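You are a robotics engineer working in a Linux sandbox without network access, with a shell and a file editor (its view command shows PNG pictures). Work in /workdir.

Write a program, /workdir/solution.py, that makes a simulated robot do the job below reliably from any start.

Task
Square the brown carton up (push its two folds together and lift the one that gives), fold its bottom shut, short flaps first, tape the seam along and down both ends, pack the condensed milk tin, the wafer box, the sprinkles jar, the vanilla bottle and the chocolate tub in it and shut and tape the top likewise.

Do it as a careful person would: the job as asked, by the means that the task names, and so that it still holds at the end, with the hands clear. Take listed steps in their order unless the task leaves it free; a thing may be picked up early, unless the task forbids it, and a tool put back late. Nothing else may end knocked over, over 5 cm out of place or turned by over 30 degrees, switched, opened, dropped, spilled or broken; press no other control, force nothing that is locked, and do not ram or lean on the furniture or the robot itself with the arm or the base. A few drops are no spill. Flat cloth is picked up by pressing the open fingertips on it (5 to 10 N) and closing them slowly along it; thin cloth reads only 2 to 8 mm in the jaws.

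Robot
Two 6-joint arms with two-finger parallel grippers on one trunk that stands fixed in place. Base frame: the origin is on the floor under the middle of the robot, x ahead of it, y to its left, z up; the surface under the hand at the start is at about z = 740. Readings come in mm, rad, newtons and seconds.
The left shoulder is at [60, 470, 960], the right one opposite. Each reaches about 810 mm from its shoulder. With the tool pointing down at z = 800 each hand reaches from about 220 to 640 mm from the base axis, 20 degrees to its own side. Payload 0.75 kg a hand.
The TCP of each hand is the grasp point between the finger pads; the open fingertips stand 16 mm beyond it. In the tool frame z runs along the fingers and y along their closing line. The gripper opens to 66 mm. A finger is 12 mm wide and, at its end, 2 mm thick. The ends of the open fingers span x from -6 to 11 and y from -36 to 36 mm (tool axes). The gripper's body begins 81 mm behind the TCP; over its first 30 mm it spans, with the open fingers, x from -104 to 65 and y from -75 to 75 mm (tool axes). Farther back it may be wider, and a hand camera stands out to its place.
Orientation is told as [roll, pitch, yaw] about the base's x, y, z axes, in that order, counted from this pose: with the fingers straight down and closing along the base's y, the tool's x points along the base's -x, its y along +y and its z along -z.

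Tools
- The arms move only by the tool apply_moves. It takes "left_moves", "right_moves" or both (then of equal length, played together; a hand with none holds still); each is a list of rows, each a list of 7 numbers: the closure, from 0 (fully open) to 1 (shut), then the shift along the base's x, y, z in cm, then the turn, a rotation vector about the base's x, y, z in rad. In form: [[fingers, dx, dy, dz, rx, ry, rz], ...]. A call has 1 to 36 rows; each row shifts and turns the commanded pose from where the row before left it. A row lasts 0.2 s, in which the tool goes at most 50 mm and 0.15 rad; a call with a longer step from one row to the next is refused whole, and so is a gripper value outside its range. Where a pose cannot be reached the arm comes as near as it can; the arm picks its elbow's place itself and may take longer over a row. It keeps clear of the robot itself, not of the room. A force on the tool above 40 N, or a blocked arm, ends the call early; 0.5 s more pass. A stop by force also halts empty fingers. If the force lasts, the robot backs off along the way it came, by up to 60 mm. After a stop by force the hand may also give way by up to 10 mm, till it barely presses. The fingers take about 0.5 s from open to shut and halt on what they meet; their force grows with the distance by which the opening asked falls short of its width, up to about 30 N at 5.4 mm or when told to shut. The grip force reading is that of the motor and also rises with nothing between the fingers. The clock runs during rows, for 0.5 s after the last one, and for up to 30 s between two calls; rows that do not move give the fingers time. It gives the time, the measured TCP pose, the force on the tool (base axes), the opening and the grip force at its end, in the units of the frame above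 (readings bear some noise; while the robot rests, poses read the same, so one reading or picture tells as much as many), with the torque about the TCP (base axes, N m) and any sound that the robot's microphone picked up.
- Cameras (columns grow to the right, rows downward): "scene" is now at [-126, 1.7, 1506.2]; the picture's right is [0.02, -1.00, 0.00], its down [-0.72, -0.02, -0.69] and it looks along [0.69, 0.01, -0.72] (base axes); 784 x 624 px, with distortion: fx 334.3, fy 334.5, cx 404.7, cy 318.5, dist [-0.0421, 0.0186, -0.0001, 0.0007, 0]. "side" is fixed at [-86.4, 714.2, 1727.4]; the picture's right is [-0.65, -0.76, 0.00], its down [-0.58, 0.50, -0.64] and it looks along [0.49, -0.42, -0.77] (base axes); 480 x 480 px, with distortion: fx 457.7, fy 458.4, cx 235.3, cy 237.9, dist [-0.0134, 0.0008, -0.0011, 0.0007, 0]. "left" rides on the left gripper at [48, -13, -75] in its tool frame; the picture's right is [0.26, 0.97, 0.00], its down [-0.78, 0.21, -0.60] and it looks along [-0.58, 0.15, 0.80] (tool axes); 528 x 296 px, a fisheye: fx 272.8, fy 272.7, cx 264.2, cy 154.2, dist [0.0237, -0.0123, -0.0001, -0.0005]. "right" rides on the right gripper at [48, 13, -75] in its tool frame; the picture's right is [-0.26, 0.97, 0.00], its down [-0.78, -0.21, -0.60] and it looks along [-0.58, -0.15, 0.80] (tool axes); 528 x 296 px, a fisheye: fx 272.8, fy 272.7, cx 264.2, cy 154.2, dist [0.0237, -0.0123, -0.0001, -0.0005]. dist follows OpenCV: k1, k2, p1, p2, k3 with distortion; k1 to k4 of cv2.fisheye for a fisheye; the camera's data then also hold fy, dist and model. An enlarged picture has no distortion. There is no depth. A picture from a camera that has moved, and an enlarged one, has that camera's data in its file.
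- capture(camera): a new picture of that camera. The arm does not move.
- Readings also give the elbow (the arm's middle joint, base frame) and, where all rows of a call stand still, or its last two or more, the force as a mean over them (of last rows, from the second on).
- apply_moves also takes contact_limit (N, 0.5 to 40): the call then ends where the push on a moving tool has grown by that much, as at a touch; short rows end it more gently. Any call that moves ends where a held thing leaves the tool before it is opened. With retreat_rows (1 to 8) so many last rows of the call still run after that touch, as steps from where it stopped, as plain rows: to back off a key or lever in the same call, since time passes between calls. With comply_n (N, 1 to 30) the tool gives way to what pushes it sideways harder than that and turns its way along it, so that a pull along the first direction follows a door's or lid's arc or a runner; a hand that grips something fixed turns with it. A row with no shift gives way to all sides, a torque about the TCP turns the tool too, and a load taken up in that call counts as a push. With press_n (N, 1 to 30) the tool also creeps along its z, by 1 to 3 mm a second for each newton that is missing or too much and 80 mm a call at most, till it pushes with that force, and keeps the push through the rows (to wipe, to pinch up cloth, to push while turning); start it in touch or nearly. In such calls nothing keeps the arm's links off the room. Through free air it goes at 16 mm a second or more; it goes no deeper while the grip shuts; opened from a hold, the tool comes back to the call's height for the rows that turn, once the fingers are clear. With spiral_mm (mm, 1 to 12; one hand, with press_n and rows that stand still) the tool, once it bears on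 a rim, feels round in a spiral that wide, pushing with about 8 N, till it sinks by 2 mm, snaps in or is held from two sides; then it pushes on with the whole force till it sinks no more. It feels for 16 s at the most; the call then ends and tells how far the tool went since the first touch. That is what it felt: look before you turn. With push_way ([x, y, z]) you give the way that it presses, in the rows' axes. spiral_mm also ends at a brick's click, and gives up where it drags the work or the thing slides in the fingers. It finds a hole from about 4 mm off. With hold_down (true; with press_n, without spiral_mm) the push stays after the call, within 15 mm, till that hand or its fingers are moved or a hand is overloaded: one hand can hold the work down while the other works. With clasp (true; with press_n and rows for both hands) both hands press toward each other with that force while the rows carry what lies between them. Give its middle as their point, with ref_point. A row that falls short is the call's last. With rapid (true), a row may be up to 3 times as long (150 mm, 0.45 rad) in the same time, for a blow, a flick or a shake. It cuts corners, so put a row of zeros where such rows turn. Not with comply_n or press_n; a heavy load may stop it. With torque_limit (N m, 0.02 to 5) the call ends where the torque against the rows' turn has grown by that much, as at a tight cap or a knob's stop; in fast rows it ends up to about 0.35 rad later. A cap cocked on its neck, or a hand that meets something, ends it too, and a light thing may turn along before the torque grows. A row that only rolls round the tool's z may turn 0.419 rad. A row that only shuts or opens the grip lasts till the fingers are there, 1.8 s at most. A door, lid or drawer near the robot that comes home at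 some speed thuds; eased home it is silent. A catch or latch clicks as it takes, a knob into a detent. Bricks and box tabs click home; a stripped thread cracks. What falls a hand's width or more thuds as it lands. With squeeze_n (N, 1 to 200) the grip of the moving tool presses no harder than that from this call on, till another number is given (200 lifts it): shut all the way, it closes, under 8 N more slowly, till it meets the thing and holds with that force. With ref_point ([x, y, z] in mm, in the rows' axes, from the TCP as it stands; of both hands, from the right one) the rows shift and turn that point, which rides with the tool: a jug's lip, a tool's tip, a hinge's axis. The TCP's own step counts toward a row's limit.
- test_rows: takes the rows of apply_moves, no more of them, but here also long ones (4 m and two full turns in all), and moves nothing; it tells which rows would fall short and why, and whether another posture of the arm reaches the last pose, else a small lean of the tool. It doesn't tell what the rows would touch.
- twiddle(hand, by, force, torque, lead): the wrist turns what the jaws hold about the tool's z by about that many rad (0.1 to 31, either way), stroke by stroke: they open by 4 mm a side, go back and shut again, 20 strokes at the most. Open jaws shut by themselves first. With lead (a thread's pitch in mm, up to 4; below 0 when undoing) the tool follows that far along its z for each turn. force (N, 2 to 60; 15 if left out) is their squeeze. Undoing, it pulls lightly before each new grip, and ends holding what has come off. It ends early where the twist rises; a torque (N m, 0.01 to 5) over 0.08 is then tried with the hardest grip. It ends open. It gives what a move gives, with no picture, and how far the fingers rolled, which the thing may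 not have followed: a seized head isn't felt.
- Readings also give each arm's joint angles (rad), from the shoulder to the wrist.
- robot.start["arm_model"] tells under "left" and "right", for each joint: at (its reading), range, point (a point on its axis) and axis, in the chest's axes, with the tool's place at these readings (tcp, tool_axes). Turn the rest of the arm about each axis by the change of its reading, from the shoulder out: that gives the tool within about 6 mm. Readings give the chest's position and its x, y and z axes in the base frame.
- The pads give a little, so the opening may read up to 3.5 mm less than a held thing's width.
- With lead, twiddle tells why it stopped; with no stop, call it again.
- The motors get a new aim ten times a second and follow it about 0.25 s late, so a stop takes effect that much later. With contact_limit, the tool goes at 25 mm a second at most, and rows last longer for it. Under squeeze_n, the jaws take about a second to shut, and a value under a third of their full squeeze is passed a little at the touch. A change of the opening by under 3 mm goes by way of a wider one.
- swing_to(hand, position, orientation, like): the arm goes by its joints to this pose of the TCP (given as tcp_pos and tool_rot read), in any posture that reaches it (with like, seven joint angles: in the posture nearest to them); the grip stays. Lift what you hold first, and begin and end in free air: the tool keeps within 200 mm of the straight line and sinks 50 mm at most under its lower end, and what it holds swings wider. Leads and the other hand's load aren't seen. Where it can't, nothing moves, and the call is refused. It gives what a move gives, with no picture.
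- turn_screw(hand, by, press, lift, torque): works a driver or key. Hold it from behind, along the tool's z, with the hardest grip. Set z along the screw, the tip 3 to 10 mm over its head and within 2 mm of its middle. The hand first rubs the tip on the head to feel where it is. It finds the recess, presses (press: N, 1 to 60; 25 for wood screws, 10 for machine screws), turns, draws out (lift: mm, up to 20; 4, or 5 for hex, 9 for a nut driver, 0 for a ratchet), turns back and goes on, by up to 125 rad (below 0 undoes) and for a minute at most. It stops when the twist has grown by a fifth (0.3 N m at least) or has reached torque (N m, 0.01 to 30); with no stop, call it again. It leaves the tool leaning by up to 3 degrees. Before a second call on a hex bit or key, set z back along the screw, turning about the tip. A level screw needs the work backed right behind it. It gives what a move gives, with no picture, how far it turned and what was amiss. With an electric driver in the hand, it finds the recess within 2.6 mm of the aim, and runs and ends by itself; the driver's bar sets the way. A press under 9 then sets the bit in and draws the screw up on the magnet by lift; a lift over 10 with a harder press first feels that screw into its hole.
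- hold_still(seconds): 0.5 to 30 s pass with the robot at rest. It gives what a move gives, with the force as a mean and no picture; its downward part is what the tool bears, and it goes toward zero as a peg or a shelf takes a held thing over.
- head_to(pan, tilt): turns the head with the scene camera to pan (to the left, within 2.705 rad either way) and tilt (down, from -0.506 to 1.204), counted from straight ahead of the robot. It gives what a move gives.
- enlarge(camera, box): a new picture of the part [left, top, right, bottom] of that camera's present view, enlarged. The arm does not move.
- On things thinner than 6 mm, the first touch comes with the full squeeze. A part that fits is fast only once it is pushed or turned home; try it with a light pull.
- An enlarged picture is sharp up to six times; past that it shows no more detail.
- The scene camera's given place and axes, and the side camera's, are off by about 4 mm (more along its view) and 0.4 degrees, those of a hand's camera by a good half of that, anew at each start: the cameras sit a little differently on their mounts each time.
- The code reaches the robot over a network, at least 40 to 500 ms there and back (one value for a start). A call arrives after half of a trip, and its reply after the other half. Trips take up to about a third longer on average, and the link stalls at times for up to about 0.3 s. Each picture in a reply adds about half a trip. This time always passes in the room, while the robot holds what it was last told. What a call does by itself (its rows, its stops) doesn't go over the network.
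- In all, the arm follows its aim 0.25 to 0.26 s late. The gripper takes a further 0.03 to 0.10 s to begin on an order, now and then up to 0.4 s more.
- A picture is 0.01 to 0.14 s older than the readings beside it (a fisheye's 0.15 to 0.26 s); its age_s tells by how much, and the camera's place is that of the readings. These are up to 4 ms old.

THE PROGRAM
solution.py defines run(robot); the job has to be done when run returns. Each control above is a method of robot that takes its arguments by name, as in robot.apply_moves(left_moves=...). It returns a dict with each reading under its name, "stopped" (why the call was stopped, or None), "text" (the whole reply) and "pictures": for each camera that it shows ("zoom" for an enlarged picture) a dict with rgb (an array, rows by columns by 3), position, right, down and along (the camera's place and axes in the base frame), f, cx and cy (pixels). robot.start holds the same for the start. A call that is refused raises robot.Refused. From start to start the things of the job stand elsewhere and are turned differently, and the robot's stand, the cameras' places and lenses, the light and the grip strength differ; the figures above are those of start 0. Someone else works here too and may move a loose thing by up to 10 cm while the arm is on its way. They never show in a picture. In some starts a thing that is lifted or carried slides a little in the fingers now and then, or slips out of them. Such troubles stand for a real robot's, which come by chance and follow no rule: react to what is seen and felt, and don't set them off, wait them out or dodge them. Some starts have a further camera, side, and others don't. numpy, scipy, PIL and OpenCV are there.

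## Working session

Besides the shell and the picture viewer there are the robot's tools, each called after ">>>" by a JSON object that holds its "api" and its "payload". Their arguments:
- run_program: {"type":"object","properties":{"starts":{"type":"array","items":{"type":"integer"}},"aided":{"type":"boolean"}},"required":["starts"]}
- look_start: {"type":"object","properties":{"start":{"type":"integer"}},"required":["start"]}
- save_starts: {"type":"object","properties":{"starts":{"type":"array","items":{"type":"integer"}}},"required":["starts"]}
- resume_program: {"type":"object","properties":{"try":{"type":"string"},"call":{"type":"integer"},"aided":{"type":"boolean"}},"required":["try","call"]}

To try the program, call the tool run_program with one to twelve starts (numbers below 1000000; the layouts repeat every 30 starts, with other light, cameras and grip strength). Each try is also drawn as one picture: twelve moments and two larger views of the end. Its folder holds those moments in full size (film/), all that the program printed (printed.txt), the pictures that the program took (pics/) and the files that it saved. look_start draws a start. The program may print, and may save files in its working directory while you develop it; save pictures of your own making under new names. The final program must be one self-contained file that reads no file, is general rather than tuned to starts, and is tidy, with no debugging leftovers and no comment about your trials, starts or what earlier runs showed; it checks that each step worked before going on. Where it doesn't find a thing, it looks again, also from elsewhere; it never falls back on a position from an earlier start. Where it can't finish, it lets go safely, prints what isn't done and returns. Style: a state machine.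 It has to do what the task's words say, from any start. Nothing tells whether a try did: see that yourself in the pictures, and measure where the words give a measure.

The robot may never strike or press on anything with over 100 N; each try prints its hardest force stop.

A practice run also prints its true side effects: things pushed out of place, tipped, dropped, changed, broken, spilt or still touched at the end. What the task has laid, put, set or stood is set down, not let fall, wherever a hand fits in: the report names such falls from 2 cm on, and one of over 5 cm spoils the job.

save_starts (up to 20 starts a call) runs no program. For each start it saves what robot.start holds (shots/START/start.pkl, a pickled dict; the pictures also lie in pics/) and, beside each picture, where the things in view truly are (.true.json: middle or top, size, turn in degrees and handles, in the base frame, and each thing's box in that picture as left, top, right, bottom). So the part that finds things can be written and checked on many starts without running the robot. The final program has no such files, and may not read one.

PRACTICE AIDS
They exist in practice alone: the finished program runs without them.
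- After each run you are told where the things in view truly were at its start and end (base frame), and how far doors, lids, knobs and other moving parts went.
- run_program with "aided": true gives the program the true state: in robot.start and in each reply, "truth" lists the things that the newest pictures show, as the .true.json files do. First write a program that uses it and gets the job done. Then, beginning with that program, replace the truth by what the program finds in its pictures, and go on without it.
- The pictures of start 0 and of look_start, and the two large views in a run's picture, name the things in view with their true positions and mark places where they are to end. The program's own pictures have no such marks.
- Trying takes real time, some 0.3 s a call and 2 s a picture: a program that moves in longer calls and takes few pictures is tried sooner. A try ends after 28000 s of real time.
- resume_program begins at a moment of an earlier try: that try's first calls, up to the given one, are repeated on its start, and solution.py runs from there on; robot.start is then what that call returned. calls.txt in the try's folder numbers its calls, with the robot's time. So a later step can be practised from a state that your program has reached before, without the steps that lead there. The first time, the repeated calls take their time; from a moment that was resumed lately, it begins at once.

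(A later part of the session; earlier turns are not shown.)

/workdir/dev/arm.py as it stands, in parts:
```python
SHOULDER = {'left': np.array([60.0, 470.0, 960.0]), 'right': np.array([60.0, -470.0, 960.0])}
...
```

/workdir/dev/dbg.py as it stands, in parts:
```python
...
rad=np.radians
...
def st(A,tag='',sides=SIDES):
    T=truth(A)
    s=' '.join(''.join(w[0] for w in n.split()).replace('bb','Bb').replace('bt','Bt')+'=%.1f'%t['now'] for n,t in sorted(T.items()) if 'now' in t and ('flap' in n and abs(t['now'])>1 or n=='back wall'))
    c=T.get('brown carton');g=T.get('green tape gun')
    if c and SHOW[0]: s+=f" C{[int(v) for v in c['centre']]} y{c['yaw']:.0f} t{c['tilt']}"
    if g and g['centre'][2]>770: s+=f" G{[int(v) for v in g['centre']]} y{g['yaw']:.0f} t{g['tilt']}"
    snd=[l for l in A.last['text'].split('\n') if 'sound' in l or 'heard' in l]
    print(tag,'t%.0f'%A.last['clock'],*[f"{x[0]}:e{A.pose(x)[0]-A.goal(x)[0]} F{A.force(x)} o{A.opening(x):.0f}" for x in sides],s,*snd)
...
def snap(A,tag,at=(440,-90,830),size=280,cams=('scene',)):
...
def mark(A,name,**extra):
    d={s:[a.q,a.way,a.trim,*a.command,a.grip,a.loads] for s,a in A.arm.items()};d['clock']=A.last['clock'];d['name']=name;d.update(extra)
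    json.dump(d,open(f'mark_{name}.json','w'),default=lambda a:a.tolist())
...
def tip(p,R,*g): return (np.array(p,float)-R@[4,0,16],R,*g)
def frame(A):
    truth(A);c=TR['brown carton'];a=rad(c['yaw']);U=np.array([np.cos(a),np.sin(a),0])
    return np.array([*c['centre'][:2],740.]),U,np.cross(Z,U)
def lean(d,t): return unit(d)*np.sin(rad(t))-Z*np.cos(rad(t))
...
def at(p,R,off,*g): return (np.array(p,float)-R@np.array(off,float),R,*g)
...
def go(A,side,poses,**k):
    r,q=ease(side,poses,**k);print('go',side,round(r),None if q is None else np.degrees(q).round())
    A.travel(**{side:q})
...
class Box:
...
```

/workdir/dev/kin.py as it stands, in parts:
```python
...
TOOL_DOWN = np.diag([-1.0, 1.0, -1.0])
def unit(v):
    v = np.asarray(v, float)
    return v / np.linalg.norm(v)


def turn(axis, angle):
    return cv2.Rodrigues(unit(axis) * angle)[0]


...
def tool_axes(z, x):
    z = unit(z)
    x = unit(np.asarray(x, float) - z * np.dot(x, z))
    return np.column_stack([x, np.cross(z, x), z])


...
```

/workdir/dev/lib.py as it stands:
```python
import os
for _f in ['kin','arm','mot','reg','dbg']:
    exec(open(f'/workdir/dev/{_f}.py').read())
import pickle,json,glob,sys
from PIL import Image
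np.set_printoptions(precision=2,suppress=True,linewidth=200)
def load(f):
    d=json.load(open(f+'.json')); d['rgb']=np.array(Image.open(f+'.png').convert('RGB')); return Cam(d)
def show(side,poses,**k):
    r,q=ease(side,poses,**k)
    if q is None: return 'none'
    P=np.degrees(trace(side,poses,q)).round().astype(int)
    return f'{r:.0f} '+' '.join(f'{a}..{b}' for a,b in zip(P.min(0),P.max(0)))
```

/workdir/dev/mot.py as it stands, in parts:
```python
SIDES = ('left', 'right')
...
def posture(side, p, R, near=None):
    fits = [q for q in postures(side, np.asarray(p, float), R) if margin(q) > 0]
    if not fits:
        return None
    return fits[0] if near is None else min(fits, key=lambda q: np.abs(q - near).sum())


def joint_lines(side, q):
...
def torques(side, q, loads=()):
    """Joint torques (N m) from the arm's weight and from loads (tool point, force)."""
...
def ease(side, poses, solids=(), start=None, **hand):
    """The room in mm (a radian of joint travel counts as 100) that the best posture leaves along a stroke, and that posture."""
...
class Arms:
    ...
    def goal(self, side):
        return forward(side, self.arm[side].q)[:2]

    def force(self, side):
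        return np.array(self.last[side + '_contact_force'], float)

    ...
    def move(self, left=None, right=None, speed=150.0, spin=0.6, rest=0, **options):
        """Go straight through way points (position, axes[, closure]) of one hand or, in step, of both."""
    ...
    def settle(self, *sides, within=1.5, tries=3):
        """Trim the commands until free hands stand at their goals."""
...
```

>>> {"api": "run_program", "payload": {"starts": [0], "aided": true}}

```text
start 0: the program ran to its end; ended at 40 s after 29 calls; force stops 0; side effects: kit box is still touched; kit box back is still touched; kit box left is still touched; kit wafers is still touched; picture: runs/027_start0/film.png
truly, at the start (base frame, mm): brown carton middle [493.0, -44.0, 742.0], turned -94.0 degrees; condensed milk tin middle [359.0, 205.0, 773.0], turned -3.0 degrees; brown carton inside top [444.0, -40.0, 818.0], turned -94.0 degrees; wafer box middle [442.0, 154.0, 780.0], turned 74.0 degrees; sprinkles jar middle [618.0, 144.0, 777.0], turned -4.0 degrees; vanilla bottle middle [548.0, 143.0, 781.0], turned 172.0 degrees; chocolate tub middle [643.0, 233.0, 767.0], turned 63.0 degrees; brown carton left bottom flap middle [405.0, -12.0, 748.0], turned to 0.0 degrees (shut 90.0, open 0.0); brown carton front bottom flap middle [399.0, -37.0, 742.0], turned to 0.0 degrees (shut 90.0, open 0.0); brown carton back bottom flap middle [388.0, -186.0, 751.0], turned to 0.0 degrees (shut 90.0, open 0.0); brown carton left wall middle [495.0, -19.0, 748.0], turned to 2.0 degrees (shut 90.0, open 0.0); brown carton back wall middle [481.0, -193.0, 751.0], turned to 178.0 degrees (shut 90.0, open 0.0); brown carton left top flap middle [585.0, -26.0, 748.0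], turned to 0.0 degrees (shut 90.0, open 0.0); brown carton front top flap middle [587.0, -51.0, 742.0], turned to 0.0 degrees (shut 90.0, open 0.0); brown carton back top flap middle [575.0, -201.0, 751.0], turned to 0.0 degrees (shut 90.0, open 0.0); yellow pudding basin middle [465.0, 510.0, 776.0], turned -90.0 degrees
truly, at the end (base frame, mm): brown carton middle [445.0, -54.0, 749.0], turned -96.0 degrees; condensed milk tin middle [359.0, 205.0, 773.0], turned -3.0 degrees; brown carton inside top [397.0, -44.0, 826.0], turned -96.0 degrees; wafer box middle [445.0, 152.0, 780.0], turned 78.0 degrees; sprinkles jar middle [618.0, 144.0, 777.0], turned -4.0 degrees; vanilla bottle middle [548.0, 143.0, 781.0], turned 172.0 degrees; chocolate tub middle [643.0, 233.0, 767.0], turned 63.0 degrees; brown carton left wall middle [447.0, -28.0, 754.0], turned to 2.2 degrees (shut 90.0, open 0.0); brown carton right wall middle [426.0, -228.0, 762.0], turned to 2.2 degrees (shut 90.0, open 0.0); brown carton left bottom flap middle [358.0, -19.0, 756.0], turned to 0.0 degrees (shut 90.0, open 0.0); brown carton right bottom flap middle [337.0, -218.0, 763.0], turned to -0.0 degrees (shut 90.0, open 0.0); brown carton back wall middle [429.0, -202.0, 767.0], turned to 177.8 degrees (shut 90.0, open 0.0); green tape gun middle [445.0, -399.0, 769.0], turned 7.0 degrees; brown carton front bottom flap middle [351.0, -44.0, 750.0], turned to 0.1 degrees (shut 90.0, open 0.0); brown carton back bottom flap middle [336.0, -192.0, 769.0], turned to 0.0 degrees (shut 90.0, open 0.0); brown carton left top flap middle [537.0, -38.0, 753.0], turned to 0.0 degrees (shut 90.0, open 0.0)
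truly, parts that move: brown carton left bottom flap turns from 90 (shut) to 0 (open) degrees: 0 at the start, 0 to 0 on the way, 0 at the end; brown carton front bottom flap turns from 90 (shut) to 0 (open) degrees: 0 at the start, 0 to 0.1 on the way, 0.1 at the end; brown carton back bottom flap turns from 90 (shut) to 0 (open) degrees: 0 at the start, 0 to 0 on the way, 0 at the end; brown carton left wall turns from 90 (shut) to 0 (open) degrees: 2 at the start, 2 to 2.2 on the way, 2.2 at the end; brown carton back wall turns from 90 (shut) to 0 (open) degrees: 178 at the start, 177.8 to 178 on the way, 177.8 at the end; brown carton left top flap turns from 90 (shut) to 0 (open) degrees: 0 at the start, 0 to 0 on the way, 0 at the end; brown carton front top flap turns from 90 (shut) to 0 (open) degrees: 0 at the start, 0 to 0 on the way, 0 at the end; brown carton back top flap turns from 90 (shut) to 0 (open) degrees: 0 at the start, 0 to 0 on the way, 0 at the end
```

```bash
cd /workdir; dev/last 4 390
```

```text
/workdir/runs/027_start0
go right 40 [31. 33. 77. 19. 59. 27.]
go left 29 [46. 42. 64. 1. 46. -1.]
press t13 l:e[-1. -1.8 1.7] F[-4.2 5.8 8.5] o0 r:e[-1.1 -2.2 -2.3] F[-3.4 -2.8 7.5] o0 bw=178.0 C[494, -45, 742] y-95 t0
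drag t16 l:e[7.8 4.1 1.8] F[8.2 -5.2 4.1] o0 r:e[1.9 -1.1 -1.2] F[7.2 2.3 2.9] o0 bw=178.0 C[434, -55, 742] y-95 t0
down t28 l:e[0.1 0.4 0.8] F[-7.5 8.4 9.2] o0 r:e[0.7 -0.8 -0.6] F[-0.6 0. 0.9] o0 bw=178.0 C[432, -55, 742] y-95 t0
touch t29 l:e[6.8 1.4 1. ] F[-7. 12.7 6.9] o0 r:e[2.5 -2.7 -1. ] F[-6.1 -7.4 2. ] o0 bw=178.0 C[435, -54, 742] y-96 t0
f8 t31 l:e[7.8 1.7 0.6] F[-6.1 11.9 4.9] o0 r:e[4.4 -3.2 -0.9] F[-2.2 -7.8 1.8] o0 bw=178.0 C[436, -54, 742] y-95 t0
f16 t32 l:e[9.4 1.1 1.1] F[-6.6 14.2 3.1] o0 r:e[4.5 -2.9 -0.7] F[-4.5 -8.3 1.7] o0 bw=178.0 C[438, -54, 742] y-96 t0
f24 t33 l:e[12.7 0.9 1. ] F[-1.6 12.7 2.5] o0 r:e[6.1 -2.6 -0. ] F[-5.4 -11.9 2. ] o0 bw=178.0 C[441, -54, 743] y-96 t0
f32 t35 l:e[14.9 1.8 1.4] F[-5.4 18.4 1.4] o0 r:e[7.2 -2. 0.5] F[-2.3 -11.9 2.4] o0 bw=178.0 C[442, -54, 743] y-96 t0
z13 t36 l:e[15.9 2. 2. ] F[-4.7 17.5 1.7] o0 r:e[8.8 -2.7 5.6] F[-0.1 -13.2 -5. ] o0 bw=177.8 C[444, -54, 745] y-96 t1
z18 t38 l:e[16.4 1.5 2.5] F[-4.6 18.8 2.1] o0 r:e[10.7 -2.5 6. ] F[0.5 -13.3 -4.7] o0 bw=177.8 C[444, -54, 747] y-96 t2
z25 t39 l:e[16.6 2.2 1.4] F[-3.6 17.3 0.4] o0 r:e[10.2 -2.2 6.7] F[1.2 -12. -4.4] o0 bw=177.8 C[444, -54, 749] y-96 t3
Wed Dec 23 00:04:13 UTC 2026
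```

View /workdir/v/a.jpg

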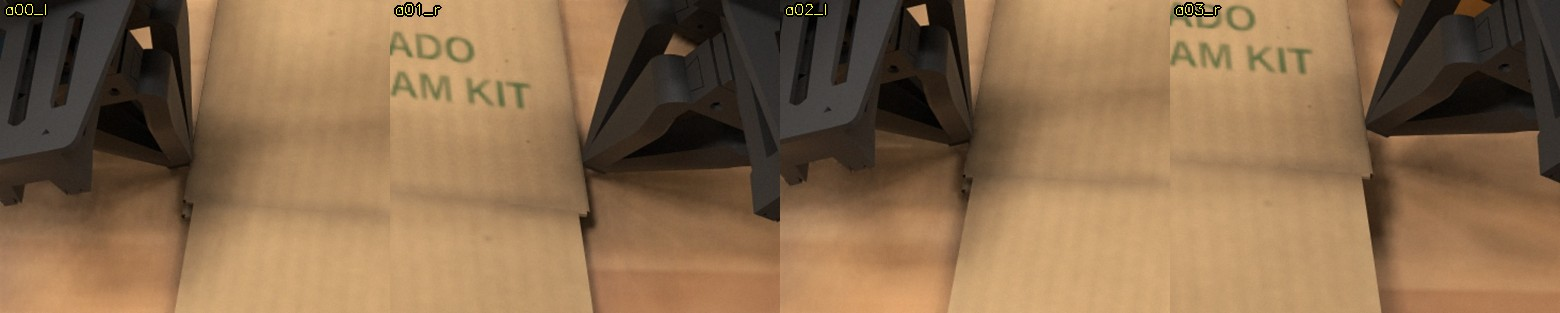

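```bash
cd /workdir; cat > dev/e14.py <<'E'
def exp(A):
    A.move(right=(None,None));O,U,V=frame(A)
    P=lambda u,v,z:O+u*U+v*V+z*Z
    RL=tool_axes(lean(U,24),-U);RR=tool_axes(lean(-U,24),U);v=-30
    L=lambda u,z:at(P(u,v,z),RL,[0,0,16]);R=lambda u,z:at(P(u,v,z),RR,[0,0,16])
    for d in(0,4,7,10,12,14):
        A.move(left=L(-100+d,3.5),right=R(250-d,9.5),speed=20,rest=2);st(A,f'd{d}')
        if max(np.linalg.norm(A.force(s)) for s in SIDES)>31:break
    for z in(13,18,25,35):
        A.move(right=R(250-d,z),speed=15,rest=2);st(A,f'z{z}')
    snap(A,'l',P(-100,v,10),50);snap(A,'r',P(250,v,20),50)
E
dev/mk e14.py 27 down; cat dev/f3.py
```

```text
/workdir/runs/027_start0 ['17', '27.8', 's', 'apply_moves'] 27.8
import sys; sys.path.insert(0,'/workdir/dev')
from lib import *
L=sum([pickle.load(open(f,'rb')) for f in sorted(glob.glob('/workdir/runs/*/log.pkl'))[-int(sys.argv[1]):]],[])
D=[]
for s,cmd,q,F,M,way,qg in L:
    qc=posture(s,*cmd,q);ax,pts,p,R=joint_lines(s,q)
    if qc is None or abs(q[4])<.25: continue
    D.append([q-qc,((np.cross(p-pts,F)/1000+M)*ax).sum(1),torques(s,q)])
D=np.array(D)
for j in range(6):
    Aa=np.c_[D[:,1,j],D[:,2,j],np.ones(len(D))];c=np.linalg.lstsq(Aa,D[:,0,j]*1e3,rcond=None)[0]
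    print(j,c,'rms %.2f'%np.std(Aa@c-D[:,0,j]*1e3),'range',D[:,1,j].min().round(2),D[:,1,j].max().round(2))
```

>>> {"api": "resume_program", "payload": {"try": "027_start0", "call": 17, "aided": true}}

```text
start 0: the program ran to its end; ended at 44 s after 14 calls; force stops 0; side effects: kit box is still touched; kit box right is still touched; kit box back is still touched; kit box left is still touched; kit wafers is still touched; picture: runs/028_start0/film.png
truly, at the start (base frame, mm): brown carton middle [493.0, -44.0, 742.0], turned -94.0 degrees; condensed milk tin middle [359.0, 205.0, 773.0], turned -3.0 degrees; brown carton inside top [444.0, -40.0, 818.0], turned -94.0 degrees; wafer box middle [442.0, 154.0, 780.0], turned 74.0 degrees; sprinkles jar middle [618.0, 144.0, 777.0], turned -4.0 degrees; vanilla bottle middle [548.0, 143.0, 781.0], turned 172.0 degrees; chocolate tub middle [643.0, 233.0, 767.0], turned 63.0 degrees; brown carton left bottom flap middle [405.0, -12.0, 748.0], turned to 0.0 degrees (shut 90.0, open 0.0); brown carton front bottom flap middle [399.0, -37.0, 742.0], turned to 0.0 degrees (shut 90.0, open 0.0); brown carton back bottom flap middle [388.0, -186.0, 751.0], turned to 0.0 degrees (shut 90.0, open 0.0); brown carton left wall middle [495.0, -19.0, 748.0], turned to 2.0 degrees (shut 90.0, open 0.0); brown carton back wall middle [481.0, -193.0, 751.0], turned to 178.0 degrees (shut 90.0, open 0.0); brown carton left top flap middle [585.0, -26.0, 748.0], turned to 0.0 degrees (shut 90.0, open 0.0); brown carton front top flap middle [587.0, -51.0, 742.0], turned to 0.0 degrees (shut 90.0, open 0.0); brown carton back top flap middle [575.0, -201.0, 751.0], turned to 0.0 degrees (shut 90.0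, open 0.0); yellow pudding basin middle [465.0, 510.0, 776.0], turned -90.0 degrees
truly, at the end (base frame, mm): brown carton middle [441.0, -56.0, 742.0], turned -97.0 degrees; condensed milk tin middle [359.0, 205.0, 773.0], turned -3.0 degrees; brown carton inside top [391.0, -50.0, 819.0], turned -97.0 degrees; wafer box middle [446.0, 152.0, 780.0], turned 78.0 degrees; sprinkles jar middle [618.0, 144.0, 777.0], turned -4.0 degrees; vanilla bottle middle [548.0, 143.0, 781.0], turned 172.0 degrees; chocolate tub middle [643.0, 233.0, 767.0], turned 63.0 degrees; brown carton left wall middle [444.0, -29.0, 761.0], turned to 11.7 degrees (shut 90.0, open 0.0); brown carton right wall middle [419.0, -229.0, 757.0], turned to 11.7 degrees (shut 90.0, open 0.0); brown carton left bottom flap middle [355.0, -18.0, 761.0], turned to 0.0 degrees (shut 90.0, open 0.0); brown carton right bottom flap middle [330.0, -217.0, 757.0], turned to -0.0 degrees (shut 90.0, open 0.0); brown carton back wall middle [423.0, -202.0, 776.0], turned to 168.3 degrees (shut 90.0, open 0.0); brown carton front bottom flap middle [347.0, -44.0, 742.0], turned to 0.1 degrees (shut 90.0, open 0.0); brown carton back bottom flap middle [329.0, -190.0, 776.0], turned to 0.0 degrees (shut 90.0, open 0.0); green tape gun middle [445.0, -399.0, 769.0], turned 7.0 degrees; brown carton left top flap middle [533.0, -40.0, 761.0], turned to 0.0 degrees (shut 90.0, open 0.0)
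truly, parts that move: brown carton left bottom flap turns from 90 (shut) to 0 (open) degrees: 0 at the start, 0 to 0 on the way, 0 at the end; brown carton front bottom flap turns from 90 (shut) to 0 (open) degrees: 0 at the start, 0 to 0.1 on the way, 0.1 at the end; brown carton back bottom flap turns from 90 (shut) to 0 (open) degrees: 0 at the start, 0 to 0 on the way, 0 at the end; brown carton left wall turns from 90 (shut) to 0 (open) degrees: 2 at the start, 2 to 11.7 on the way, 11.7 at the end; brown carton back wall turns from 90 (shut) to 0 (open) degrees: 178 at the start, 168.3 to 178 on the way, 168.3 at the end; brown carton left top flap turns from 90 (shut) to 0 (open) degrees: 0 at the start, 0 to 0 on the way, 0 at the end; brown carton front top flap turns from 90 (shut) to 0 (open) degrees: 0 at the start, 0 to 0 on the way, 0 at the end; brown carton back top flap turns from 90 (shut) to 0 (open) degrees: 0 at the start, 0 to 0 on the way, 0 at the end
```

```bash
cd /workdir; dev/last 4 390
```

```text
/workdir/runs/028_start0
d0 t30 l:e[7.6 0.3 0.7] F[-6.4 12.9 7. ] o0 r:e[1.9 -3. -1.3] F[-6.1 -7.6 1.8] o0 bw=178.0 C[435, -55, 742] y-96 t0
d4 t32 l:e[9.4 4.1 0.7] F[-6.8 15. 7.7] o0 r:e[3.6 -7.4 -1.6] F[-4.8 -11.2 3.2] o0 bw=178.0 C[436, -55, 742] y-96 t0
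d7 t33 l:e[11.8 7.5 0.6] F[-7.1 19.8 9. ] o0 r:e[3.5 -10. -1.7] F[-4.9 -15.9 2.7] o0 bw=178.0 C[438, -55, 742] y-96 t0
d10 t34 l:e[13.4 9.8 0.7] F[-7. 21.9 10.7] o0 r:e[3.2 -13. -3.6] F[-6.6 -19.9 2.9] o0 bw=178.0 C[439, -55, 742] y-96 t0
d12 t36 l:e[15. 11.8 1.2] F[-8.6 24.3 11.4] o0 r:e[3.5 -14.5 -3.4] F[-7.5 -21.4 4.5] o0 bw=178.0 C[440, -55, 742] y-96 t0
d14 t37 l:e[15.4 13.8 0.7] F[-8.4 26.9 13.1] o0 r:e[4.5 -16.7 -3.9] F[-7.4 -25.1 5.8] o0 bw=178.0 C[440, -55, 742] y-97 t0
z13 t38 l:e[15.6 13.8 0.1] F[-7.9 27.4 12.5] o0 r:e[3.9 -16.3 -4.9] F[-0.6 -22.1 -5.4] o0 bw=177.1 C[440, -55, 742] y-97 t0
z18 t40 l:e[16.1 13.3 0.7] F[-7.9 25.2 12.4] o0 r:e[3.8 -15.9 -3.5] F[-2.6 -20.1 -4.1] o0 bw=174.8 C[440, -56, 742] y-97 t0
z25 t42 l:e[17.5 13.6 1.3] F[-7. 25. 12.3] o0 r:e[2.7 -15.4 -4.3] F[-1.9 -19.8 -3.3] o0 bw=172.3 C[440, -56, 742] y-97 t0
z35 t43 l:e[17.4 13.7 0.7] F[-6. 24.5 13. ] o0 r:e[3.8 -13.8 -3.7] F[-2.8 -20.1 -3.6] o0 bw=168.4 C[440, -56, 742] y-97 t0
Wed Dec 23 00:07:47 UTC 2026
```

```bash
cd /workdir
cat > dev/e13.py <<'E'
TIP=np.array([4,0,16.])
def exp(A):
    O,U,V=frame(A)
    P=lambda u,v,z:O+u*U+v*V+z*Z
    d=unit((P(-50,0,0)-SHOULDER['left'])*[1,1,0]);RL=tool_axes(lean(d,28),-d)
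    RR=tool_axes(lean(-U,20),-V)
    go(A,'right',[tip(P(95,0,z),RR) for z in(130,0)]);go(A,'left',[tip(P(-60,0,z),RL) for z in(130,0)])
    A.move(left=tip(P(-60,0,30),RL,1),right=tip(P(95,0,30),RR,1))
    A.move(left=tip(P(-60,0,10),RL),right=tip(P(95,0,13),RR),speed=40)
    for s in SIDES:A.arm[s].loads=[(TIP,10*Z)]
    s=np.array([-30,-25,0])
    A.move(left=tip(P(-60,0,10)+s,RL),right=tip(P(95,0,13)+s,RR),speed=50);st(A,'drag',[])
    for k in SIDES:A.arm[k].loads=[]
    A.move(left=tip(P(-60,0,60)+s,RL),right=tip(P(95,0,60)+s,RR));O,U,V=frame(A)
    v=-40
    L=lambda u,z,t=21:at(P(u,40,z),tool_axes(lean(U,t),-U),[0,0,16]);R=lambda u,z:at(P(u,v,z),tool_axes(lean(-U,21)+.3*V,U),[0,0,16])
    A.move(left=[L(-108,60),L(-108,15)],right=[R(256,70),R(256,20)]);A.settle(*SIDES)
    A.move(left=L(-105,4.5),right=R(254,10),speed=30);st(A,'down');mark(A,'down')
    A.move(left=L(-100+14,4.5),right=R(250-14,11),speed=20,rest=1);st(A,'push')
    def arc(t):
        s=np.interp(t,[20,80],[0,60]);d=np.interp(t,[8,25,50],[14,4,1]);e=np.interp(t,[20,50],[0,1.5]);a=rad(t);k=np.interp(t,[40,90],[21,45])
        return L(-100+s+d-3.5*np.sin(a),1.5+10*np.sin(rad(k)),k),R(100+s+(150-e)*np.cos(a)-d,3.5+(150-e)*np.sin(a))
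    def sweep(a,b,sp):
        w=[arc(t) for t in np.linspace(a,b,int(abs(b-a)/4)+2)[1:]]
        A.move(left=[k[0] for k in w],right=[k[1] for k in w],speed=sp);st(A,f'th{b}')
    sweep(3,12,20);sweep(12,40,60);sweep(40,70,80);sweep(70,85,80);sweep(85,45,80);sweep(45,102,80)
    snap(A,'open',P(80,0,80),250);sweep(102,40,80)
    A.move(left=[L(-60,60,35),L(-100,220,30)],right=[(A.goal('right')[0]+30*U+60*Z,None)]);st(A,'tube',[]);mark(A,'tube')
    snap(A,'tube',P(80,0,80),250)
E
dev/mk e13.py; cat > dev/t1.py <<'E'
from lib import *
U=-Y;V=X
for x in(420,470,520):
  O=np.array([x,-125,740.]);P=lambda u,v,z:O+u*U+v*V+z*Z
  for t in(0,20,35):
   for sg in(1,-1):
    b=10;e=V*np.cos(rad(b))-Z*np.sin(rad(b))
    R=tool_axes(e*np.cos(rad(t))-U*np.sin(rad(t)),sg*U)
    p,_=tip(P(90,-90,120),R);F=P(196,-55.5,118);W=np.column_stack([U,V,Z]);hold=W.T@(p-F),W.T@R
    B=Box(370,-150,-45,926);W0=np.column_stack([B.a,-Z,B.b]);G=lambda z:(B.P(100,75,z)+W0@hold[0],turn(B.a,rad(b+5))@W0@hold[1])
    print(x,t,sg,show('right',[(p-70*R[:,2],R),(p,R)]),'|',show('right',[(p,R),(p+100*Z,R),G(25),G(0)]))
E
cd dev; python3 t1.py
```

```text
420 0 1 -28 78..93 27..30 138..140 -100..-85 78..81 76..78 | 8 47..78 -1..32 55..139 -100..0 41..88 -88..78
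420 0 -1 -28 77..93 26..29 139..141 -101..-85 78..81 -103..-101 | none
420 20 1 -31 70..89 25..28 151..159 -131..-112 80..82 93..97 | none
420 20 -1 -31 68..88 25..29 152..160 -132..-114 81..83 -86..-81 | none
420 35 1 -32 55..69 30..33 157..169 -160..-147 89..100 98..108 | none
420 35 -1 -33 53..65 31..34 158..170 -163..-150 90..103 -82..-73 | none
470 0 1 -8 67..82 27..31 135..139 -109..-96 75..78 76..76 | 21 47..67 2..32 55..136 -109..0 39..88 -88..76
470 0 -1 -8 67..81 26..30 136..141 -110..-96 75..78 -103..-103 | none
470 20 1 -4 57..71 25..29 147..157 -142..-129 77..82 91..95 | none
470 20 -1 -1 56..70 25..29 148..158 -144..-131 78..83 -89..-84 | none
470 35 1 5 43..47 29..30 151..164 -172..-168 83..95 96..99 | none
470 35 -1 6 41..44 29..30 151..165 5..8 -96..-83 96..98 | none
520 0 1 27 59..71 28..32 130..137 -117..-106 71..75 74..75 | 35 47..59 5..32 55..131 -117..0 37..88 -88..74
520 0 -1 27 58..71 27..32 131..138 -118..-106 71..75 -105..-104 | none
520 20 1 28 48..57 25..30 141..153 -152..-143 72..79 89..92 | none
520 20 -1 29 46..55 25..30 142..154 -153..-145 73..80 -91..-87 | none
520 35 1 18 35..35 27..30 144..157 -1..-1 -86..-75 -84..-84 | none
520 35 -1 19 32..33 27..30 143..157 -4..-3 -86..-76 95..96 | none
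```

>>> {"api": "run_program", "payload": {"starts": [0], "aided": true}}

```text
start 0: the program ran to its end; ended at 28 s after 15 calls; force stops 0; side effects: none; picture: runs/029_start0/film.png
truly, at the start (base frame, mm): brown carton middle [493.0, -44.0, 742.0], turned -94.0 degrees; condensed milk tin middle [359.0, 205.0, 773.0], turned -3.0 degrees; brown carton inside top [444.0, -40.0, 818.0], turned -94.0 degrees; wafer box middle [442.0, 154.0, 780.0], turned 74.0 degrees; sprinkles jar middle [618.0, 144.0, 777.0], turned -4.0 degrees; vanilla bottle middle [548.0, 143.0, 781.0], turned 172.0 degrees; chocolate tub middle [643.0, 233.0, 767.0], turned 63.0 degrees; brown carton left bottom flap middle [405.0, -12.0, 748.0], turned to 0.0 degrees (shut 90.0, open 0.0); brown carton front bottom flap middle [399.0, -37.0, 742.0], turned to 0.0 degrees (shut 90.0, open 0.0); brown carton back bottom flap middle [388.0, -186.0, 751.0], turned to 0.0 degrees (shut 90.0, open 0.0); brown carton left wall middle [495.0, -19.0, 748.0], turned to 2.0 degrees (shut 90.0, open 0.0); brown carton back wall middle [481.0, -193.0, 751.0], turned to 178.0 degrees (shut 90.0, open 0.0); brown carton left top flap middle [585.0, -26.0, 748.0], turned to 0.0 degrees (shut 90.0, open 0.0); brown carton front top flap middle [587.0, -51.0, 742.0], turned to 0.0 degrees (shut 90.0, open 0.0); brown carton back top flap middle [575.0, -201.0, 751.0], turned to 0.0 degrees (shut 90.0, open 0.0); yellow pudding basin middle [465.0, 510.0, 776.0], turned -90.0 degrees
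truly, at the end (base frame, mm): brown carton middle [470.0, -64.0, 742.0], turned -96.0 degrees; condensed milk tin middle [359.0, 205.0, 773.0], turned -3.0 degrees; brown carton inside top [421.0, -59.0, 818.0], turned -96.0 degrees; wafer box middle [442.0, 154.0, 780.0], turned 74.0 degrees; sprinkles jar middle [618.0, 144.0, 777.0], turned -4.0 degrees; vanilla bottle middle [548.0, 143.0, 781.0], turned 172.0 degrees; chocolate tub middle [643.0, 233.0, 767.0], turned 63.0 degrees; brown carton left wall middle [473.0, -39.0, 748.0], turned to 2.0 degrees (shut 90.0, open 0.0); brown carton right wall middle [452.0, -239.0, 744.0], turned to 2.0 degrees (shut 90.0, open 0.0); brown carton right bottom flap middle [363.0, -229.0, 744.0], turned to -0.0 degrees (shut 90.0, open 0.0); brown carton left top flap middle [562.0, -48.0, 748.0], turned to 0.0 degrees (shut 90.0, open 0.0); brown carton back wall middle [455.0, -214.0, 751.0], turned to 178.0 degrees (shut 90.0, open 0.0); brown carton back bottom flap middle [362.0, -204.0, 751.0], turned to 0.0 degrees (shut 90.0, open 0.0); brown carton front top flap middle [563.0, -74.0, 742.0], turned to 0.0 degrees (shut 90.0, open 0.0); green tape gun middle [445.0, -399.0, 769.0], turned 7.0 degrees; brown carton left bottom flap middle [383.0, -30.0, 748.0], turned to 0.0 degrees (shut 90.0, open 0.0)
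truly, parts that move: brown carton left bottom flap turns from 90 (shut) to 0 (open) degrees: 0 at the start, 0 to 0 on the way, 0 at the end; brown carton front bottom flap turns from 90 (shut) to 0 (open) degrees: 0 at the start, 0 to 0.1 on the way, 0.1 at the end; brown carton back bottom flap turns from 90 (shut) to 0 (open) degrees: 0 at the start, 0 to 0 on the way, 0 at the end; brown carton left wall turns from 90 (shut) to 0 (open) degrees: 2 at the start, 2 to 2 on the way, 2 at the end; brown carton back wall turns from 90 (shut) to 0 (open) degrees: 178 at the start, 178 to 178 on the way, 178 at the end; brown carton left top flap turns from 90 (shut) to 0 (open) degrees: 0 at the start, 0 to 0 on the way, 0 at the end; brown carton front top flap turns from 90 (shut) to 0 (open) degrees: 0 at the start, 0 to 0 on the way, 0 at the end; brown carton back top flap turns from 90 (shut) to 0 (open) degrees: 0 at the start, 0 to 0 on the way, 0 at the end
```

```bash
cd /workdir; dev/last 4 450
```

```text
/workdir/runs/029_start0
go right 40 [31. 33. 77. 19. 59. 27.]
go left 29 [46. 42. 64. 1. 46. -1.]
drag t14 bw=178.0 C[473, -62, 742] y-96 t0
down t24 l:e[3.6 -2.5 6.3] F[-10.8 8.6 2.3] o0 r:e[5.2 1.2 3.5] F[-3. -1.2 3.1] o0 bw=178.0 C[469, -63, 742] y-95 t0
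push t26 l:e[4.2 -0.1 7.4] F[-11.4 10.9 2.8] o0 r:e[8. 2.7 4.2] F[-3.6 -2.7 2.7] o0 bw=178.0 C[471, -64, 742] y-96 t0
th12 t28 l:e[1.3 -1.9 6. ] F[12.4 -9.7 -4.6] o0 r:e[7.2 4.8 5.1] F[1. 1. -3.4] o0 bw=178.0 C[470, -64, 742] y-96 t0
n w],right=[k[1] for k in w],speed=sp);st(A,f'th{b}')
 ~~~~~~^^^^^^^^^^^^^^^^^^^^^^^^^^^^^^^^^^^^^^^^^^^^^^^^^^^^^^^^^
 File "solution.py", line 343, in move
 raise Trouble(f'the {s} hand cannot reach {np.round(legs[s][1][0])}')
<run_path>.Trouble: the left hand cannot reach [517. 22. 760.]
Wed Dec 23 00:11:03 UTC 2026
```

View /workdir/v/a.jpg

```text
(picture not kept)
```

```bash
cd /workdir; cat > dev/f3.py <<'E'
import sys; sys.path.insert(0,'/workdir/dev')
from lib import *
L=sum([pickle.load(open(f,'rb')) for f in sorted(glob.glob('/workdir/runs/*/log.pkl'))[-int(sys.argv[1]):]],[])
D=[]
for s,cmd,q,F,M,way,qg in L:
    qc=posture(s,*cmd,q);ax,pts,p,R=joint_lines(s,q)
    if qc is None or abs(q[4])<.25 or np.abs(q-qc).max()>.15: continue
    D.append([q-qc,((np.cross(p-pts,F)/1000+M)*ax).sum(1),torques(s,q),way])
D=np.array(D);print(len(D))
for j in range(6):
    Aa=np.c_[D[:,1,j],D[:,2,j],np.ones(len(D))];y=D[:,0,j]*1e3
    c=least_squares(lambda c:Aa@c-y,np.zeros(3),loss='soft_l1',f_scale=.5).x
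    print(j,c,'mad %.2f'%np.median(np.abs(Aa@c-y)),'range',D[:,1,j].min().round(2),D[:,1,j].max().round(2),'g',D[:,2,j].min().round(2),D[:,2,j].max().round(2))
data=pickle.load(open(glob.glob('/workdir/runs/006_start0/fr.pkl')[0],'rb'))
for f in glob.glob('/workdir/runs/006_*/fr.pkl'):
  data=pickle.load(open(f,'rb'))
  for s in SIDES:
    q=np.array([d[0][s][0] for d in data]);qc=np.array([d[0][s][1] for d in data]);g=np.array([torques(s,k) for k in q])
    dq=np.diff(q,axis=0);e=(q-qc)[1:]*1e3;g=g[1:]
    out=[]
    for j in range(6):
        m=np.abs(dq[:,j])>.004;w=np.sign(dq[m,j])
        Aa=np.c_[-w,-w*np.abs(g[m,j]),g[m,j],np.ones(m.sum())];c=least_squares(lambda c:np.r_[Aa@c-e[m,j],c*.05],np.zeros(4),loss='soft_l1').x
        out.append(f'{np.round(c,1)}~{np.std(Aa@c-e[m,j]):.1f}')
    print(f[-14:-7],s,*out)
E
python3 dev/f3.py 20 | sed 's/  */ /g'
```

```text
207
0 [ 6.09 -0.97 -0.84] mad 2.28 range -7.22 5.24 g 0.0 0.0
1 [ 4.11 -0.88 20.12] mad 9.19 range -15.92 3.04 g 3.19 11.04
2 [ 2.95 1.42 -1.84] mad 2.71 range -10.98 5.46 g 1.93 4.42
3 [11.88 12.2 -0.86] mad 3.19 range -3.41 1.18 g -0.37 0.49
4 [ 1.9 6.84 -0.5 ] mad 4.04 range -4.18 3.13 g -0.6 0.44
5 [ 61.21 -10.1 -0.94] mad 3.86 range -1.39 0.33 g -0.08 0.06
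_start0 left [ 2.7 0. 0. 10.7]~5.2 [ 17.2 0.7 5.4 -24.3]~12.6 [-24. 8.5 2. -18.4]~12.0 [ 2. 15.2 20.9 -22. ]~21.0 [ 4.8 6.3 15. 6.7]~15.7 [ 7.8 -196.6 653. 9.2]~19.8
_start0 right [ 2. 0. 0. -4.6]~5.7 [ 13.5 0.9 4.3 -17.3]~10.8 [ -2.9 2.6 13.1 -63.2]~11.2 [ 0.8 4.4 -21. 6.7]~13.9 [ 0.2 14.8 -3.9 5.8]~13.4 [ 3.1 56.4 633.5 -14.6]~11.1
_start1 left [ 3.4 0. 0. -6.4]~6.0 [ -3.7 3.4 3. -10.6]~10.5 [ 33.3 -7.4 8.3 -36.3]~12.6 [-0.8 21.2 49.1 25. ]~11.5 [ 12.5 -17.9 -17.6 16.8]~15.2 [ 6.5 -26.1 291.2 -11.2]~16.9
_start1 right [ 2.8 0. 0. -3.4]~5.5 [ 11.1 0.5 2.9 -10.7]~8.7 [13.9 -1.8 -5.8 13.9]~10.1 [2.9 5.9 8.3 9.6]~12.6 [ 1.4 7.3 -10.1 10.3]~11.9 [ 1.2 118.5 419.1 -13.3]~12.7
```

```bash
cd /workdir; cat > dev/e15.py <<'E'
def exp(A):
    rng=np.random.default_rng(int(A.last['right_tcp_pos'][0]*10))
    A.move(left=([350,400,1060],TOOL_DOWN),right=([350,-400,1060],TOOL_DOWN),speed=240)
    def pick(side,sg,small):
        p0,R0=A.goal(side)
        while True:
            if small:
                p=p0+rng.normal(0,small,3);R=Rot.from_rotvec(rng.normal(0,small/300,3)).as_matrix()@R0
            else:
                p=np.array([rng.uniform(300,620),sg*rng.uniform(130,500),rng.uniform(900,1100)])
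                R=tool_axes([rng.uniform(-.3,.9),-sg*rng.uniform(-.4,1.2),-1],[-1,0,0])@turn(Z,rng.uniform(-1.5,1.5))
            if p[2]<900 or sg*p[1]<120 or p[0]>630 or p[0]<280: continue
            if ease(side,[(p0,R0),(p,R)],start=A.arm[side].q)[0]>12:return p,R
    for i in range(90):
        small=[0,30,8][i%3]
        A.move(left=pick('left',1,small),right=pick('right',-1,small),speed=[200,60,20][i%3])
E
dev/mk e15.py
```

```text
(no output)
```

>>> {"api": "run_program", "payload": {"starts": [0,1], "aided": true}}

```text
start 0: the program ran to its end; ended at 200 s after 93 calls; force stops 0; side effects: none; picture: runs/030_start0/film.png
truly, at the start (base frame, mm): brown carton middle [493.0, -44.0, 742.0], turned -94.0 degrees; condensed milk tin middle [359.0, 205.0, 773.0], turned -3.0 degrees; brown carton inside top [444.0, -40.0, 818.0], turned -94.0 degrees; wafer box middle [442.0, 154.0, 780.0], turned 74.0 degrees; sprinkles jar middle [618.0, 144.0, 777.0], turned -4.0 degrees; vanilla bottle middle [548.0, 143.0, 781.0], turned 172.0 degrees; chocolate tub middle [643.0, 233.0, 767.0], turned 63.0 degrees; brown carton left bottom flap middle [405.0, -12.0, 748.0], turned to 0.0 degrees (shut 90.0, open 0.0); brown carton front bottom flap middle [399.0, -37.0, 742.0], turned to 0.0 degrees (shut 90.0, open 0.0); brown carton back bottom flap middle [388.0, -186.0, 751.0], turned to 0.0 degrees (shut 90.0, open 0.0); brown carton left wall middle [495.0, -19.0, 748.0], turned to 2.0 degrees (shut 90.0, open 0.0); brown carton back wall middle [481.0, -193.0, 751.0], turned to 178.0 degrees (shut 90.0, open 0.0); brown carton left top flap middle [585.0, -26.0, 748.0], turned to 0.0 degrees (shut 90.0, open 0.0); brown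 carton front top flap middle [587.0, -51.0, 742.0], turned to 0.0 degrees (shut 90.0, open 0.0); brown carton back top flap middle [575.0, -201.0, 751.0], turned to 0.0 degrees (shut 90.0, open 0.0); yellow pudding basin middle [465.0, 510.0, 776.0], turned -90.0 degrees
truly, at the end (base frame, mm): brown carton middle [493.0, -44.0, 742.0], turned -94.0 degrees; condensed milk tin middle [359.0, 205.0, 773.0], turned -3.0 degrees; brown carton inside top [444.0, -40.0, 818.0], turned -94.0 degrees; wafer box middle [442.0, 154.0, 780.0], turned 74.0 degrees; sprinkles jar middle [618.0, 144.0, 777.0], turned -4.0 degrees; vanilla bottle middle [548.0, 143.0, 781.0], turned 172.0 degrees; chocolate tub middle [643.0, 233.0, 767.0], turned 63.0 degrees; green tape gun middle [445.0, -399.0, 769.0], turned 7.0 degrees; brown carton right bottom flap middle [390.0, -211.0, 744.0], turned to -0.0 degrees (shut 90.0, open 0.0); brown carton back bottom flap middle [388.0, -186.0, 751.0], turned to 0.0 degrees (shut 90.0, open 0.0); brown carton right wall middle [479.0, -219.0, 744.0], turned to 2.0 degrees (shut 90.0, open 0.0); brown carton back wall middle [481.0, -193.0, 751.0], turned to 178.0 degrees (shut 90.0, open 0.0); lock knob middle [477.0, 276.0, 761.0], turned -90.0 degrees; brown carton back top flap middle [575.0, -201.0, 751.0], turned to 0.0 degrees (shut 90.0, open 0.0); sieve disc middle [580.0, 360.0, 793.0], turned -90.0 degrees; crank paddle middle [460.0, 356.0, 800.0], turned 0.0 degrees
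truly, parts that move: brown carton left bottom flap turns from 90 (shut) to 0 (open) degrees: 0 at the start, 0 to 0 on the way, 0 at the end; brown carton front bottom flap turns from 90 (shut) to 0 (open) degrees: 0 at the start, 0 to 0 on the way, 0 at the end; brown carton back bottom flap turns from 90 (shut) to 0 (open) degrees: 0 at the start, 0 to 0 on the way, 0 at the end; brown carton left wall turns from 90 (shut) to 0 (open) degrees: 2 at the start, 2 to 2 on the way, 2 at the end; brown carton back wall turns from 90 (shut) to 0 (open) degrees: 178 at the start, 178 to 178 on the way, 178 at the end; brown carton left top flap turns from 90 (shut) to 0 (open) degrees: 0 at the start, 0 to 0 on the way, 0 at the end; brown carton front top flap turns from 90 (shut) to 0 (open) degrees: 0 at the start, 0 to 0 on the way, 0 at the end; brown carton back top flap turns from 90 (shut) to 0 (open) degrees: 0 at the start, 0 to 0 on the way, 0 at the end

start 1: the program ran to its end; ended at 207 s after 93 calls; force stops 0; side effects: none; picture: runs/030_start1/film.png
truly, at the start (base frame, mm): brown carton middle [422.0, -45.0, 742.0], turned -80.0 degrees; condensed milk tin middle [437.0, 136.0, 773.0], turned -3.0 degrees; brown carton inside top [373.0, -54.0, 818.0], turned -80.0 degrees; wafer box middle [653.0, 193.0, 780.0], turned -96.0 degrees; sprinkles jar middle [348.0, 119.0, 777.0], turned 158.0 degrees; vanilla bottle middle [570.0, 190.0, 781.0], turned 19.0 degrees; chocolate tub middle [590.0, 112.0, 767.0], turned -88.0 degrees; brown carton left bottom flap middle [329.0, -37.0, 748.0], turned to 0.0 degrees (shut 90.0, open 0.0); brown carton front bottom flap middle [330.0, -62.0, 742.0], turned to 0.0 degrees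 (shut 90.0, open 0.0); brown carton back bottom flap middle [356.0, -209.0, 751.0], turned to 0.0 degrees (shut 90.0, open 0.0); brown carton left wall middle [417.0, -20.0, 748.0], turned to 2.0 degrees (shut 90.0, open 0.0); brown carton back wall middle [449.0, -193.0, 751.0], turned to 178.0 degrees (shut 90.0, open 0.0); brown carton right bottom flap middle [365.0, -233.0, 744.0], turned to -0.0 degrees (shut 90.0, open 0.0); brown carton right wall middle [453.0, -218.0, 744.0], turned to 2.0 degrees (shut 90.0, open 0.0); brown carton left top flap middle [506.0, -4.0, 748.0], turned to 0.0 degrees (shut 90.0, open 0.0); brown carton front top flap middle [514.0, -28.0, 742.0], turned to 0.0 degrees (shut 90.0, open 0.0)
truly, at the end (base frame, mm): brown carton middle [422.0, -45.0, 742.0], turned -80.0 degrees; condensed milk tin middle [437.0, 136.0, 773.0], turned -3.0 degrees; brown carton inside top [373.0, -54.0, 818.0], turned -80.0 degrees; wafer box middle [653.0, 193.0, 780.0], turned -96.0 degrees; sprinkles jar middle [348.0, 119.0, 777.0], turned 158.0 degrees; vanilla bottle middle [570.0, 190.0, 781.0], turned 19.0 degrees; chocolate tub middle [590.0, 112.0, 767.0], turned -88.0 degrees; brown carton back bottom flap middle [356.0, -209.0, 751.0], turned to 0.0 degrees (shut 90.0, open 0.0); brown carton right bottom flap middle [365.0, -233.0, 744.0], turned to -0.0 degrees (shut 90.0, open 0.0); brown carton back wall middle [449.0, -193.0, 751.0], turned to 178.0 degrees (shut 90.0, open 0.0); brown carton right wall middle [453.0, -218.0, 744.0], turned to 2.0 degrees (shut 90.0, open 0.0); crank paddle middle [510.0, 356.0, 800.0], turned 0.0 degrees; yellow pudding basin middle [515.0, 510.0, 776.0], turned -90.0 degrees; green tape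 gun middle [486.0, -402.0, 769.0], turned 5.0 degrees; brown carton right top flap middle [542.0, -201.0, 744.0], turned to -0.0 degrees (shut 90.0, open 0.0); brown carton back top flap middle [541.0, -176.0, 751.0], turned to 0.0 degrees (shut 90.0, open 0.0)
truly, parts that move: brown carton left bottom flap turns from 90 (shut) to 0 (open) degrees: 0 at the start, 0 to 0 on the way, 0 at the end; brown carton front bottom flap turns from 90 (shut) to 0 (open) degrees: 0 at the start, 0 to 0 on the way, 0 at the end; brown carton back bottom flap turns from 90 (shut) to 0 (open) degrees: 0 at the start, 0 to 0 on the way, 0 at the end; brown carton left wall turns from 90 (shut) to 0 (open) degrees: 2 at the start, 2 to 2 on the way, 2 at the end; brown carton back wall turns from 90 (shut) to 0 (open) degrees: 178 at the start, 178 to 178 on the way, 178 at the end; brown carton right bottom flap turns from 90 (shut) to 0 (open) degrees: -0 at the start, -0 to -0 on the way, -0 at the end; brown carton right wall turns from 90 (shut) to 0 (open) degrees: 2 at the start, 2 to 2 on the way, 2 at the end; brown carton left top flap turns from 90 (shut) to 0 (open) degrees: 0 at the start, 0 to 0 on the way, 0 at the end
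```

```bash
cd /workdir; cat > dev/f3.py <<'E'
import sys; sys.path.insert(0,'/workdir/dev')
from lib import *
im=np.full((4*200,6*260,3),255,np.uint8);row=0
for f in sorted(glob.glob('/workdir/runs/03[01]*/log.pkl')):
  for side in SIDES:
    D=[]
    for s,cmd,q,F,M,way,qg in pickle.load(open(f,'rb')):
        if s!=side: continue
        qc=posture(s,*cmd,q);ax,pts,p,R=joint_lines(s,q)
        D.append([(q-qc)*1e3,((np.cross(p-pts,F)/1000+M)*ax).sum(1),torques(s,q),way,(q-qg)*1e3])
    D=np.array(D);out=[]
    for j in range(6):
        m=np.abs(D[:,3,j])==1;w=D[m,3,j];g=D[m,2,j];y=D[m,0,j]
        Aa=np.c_[-w,-w*np.abs(g),g,np.ones(m.sum())];c=least_squares(lambda c:np.r_[Aa@c-y,c*[.1,.05,.05,.1]],np.zeros(4),loss='soft_l1').x
        k=np.polyfit(D[:,1,j],D[:,0,j],1)
        out.append(f'{np.round(c,1)}~{np.std(Aa@c-y):.1f} k{k[0]:.1f}')
        for i,d in enumerate(D): cv2.circle(im,(j*260+int(i*2.7)+5,row*200+100-int(d[4,j]*4)),2,[(255,0,0),(0,0,255)][int(d[3,j]>0)],-1 if i%3==1 else 1)
        cv2.line(im,(j*260,row*200+100),(j*260+250,row*200+100),(0,0,0))
    print(f[-16:-8],side,*out);row+=1
Image.fromarray(im).save('/workdir/v/a.jpg')
E
python3 dev/f3.py | sed 's/  */ /g'
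```

```text
0_start0 left [3.3 0. 0. 0.5]~2.9 k0.4 [9.9 1.5 2.5 5.8]~4.1 k4.1 [ 2. 2. 1.6 -1.1]~5.7 k5.0 [3.4 1.9 8.7 0.3]~5.0 k1.7 [ 4.8 -2.1 3.3 -0.7]~4.1 k-1.1 [ 5.6 -25.3 -6.6 -0.1]~6.4 k14.1
0_start0 right [ 2.8 0. 0. -0.2]~2.6 k0.5 [11.1 1.1 2.2 6.6]~3.3 k3.7 [-1.4 2.3 3. -4.4]~6.1 k4.6 [ 4.9 -0.2 10.1 0.5]~5.2 k-3.2 [ 6.1 0.8 6.6 -2.6]~4.5 k-2.0 [ 4.5 27.3 -34.4 -2.5]~5.5 k-36.1
0_start1 left [3.1 0. 0. 0.2]~2.4 k0.6 [7.1 1.5 2.3 2.9]~4.0 k5.1 [21.5 -3.3 -0.4 11.5]~6.5 k5.0 [ 2.7 0.8 10.5 0.1]~3.9 k3.6 [ 5.6 -1.4 9.1 -1.3]~4.1 k-2.1 [ 5.4 -17.9 2.1 -0.2]~5.0 k32.9
0_start1 right [ 2.9 0. 0. -1.7]~4.5 k2.0 [9.5 1.3 2.6 3.4]~4.2 k0.4 [-3.1 2.8 1.8 -1. ]~6.8 k4.6 [ 4.5 -1.4 12.1 -0.2]~3.3 k4.4 [ 4.6 -2.1 3.4 -0.8]~4.8 k-2.3 [ 3.4 35.6 21.4 -3.7]~5.6 k-14.7
```

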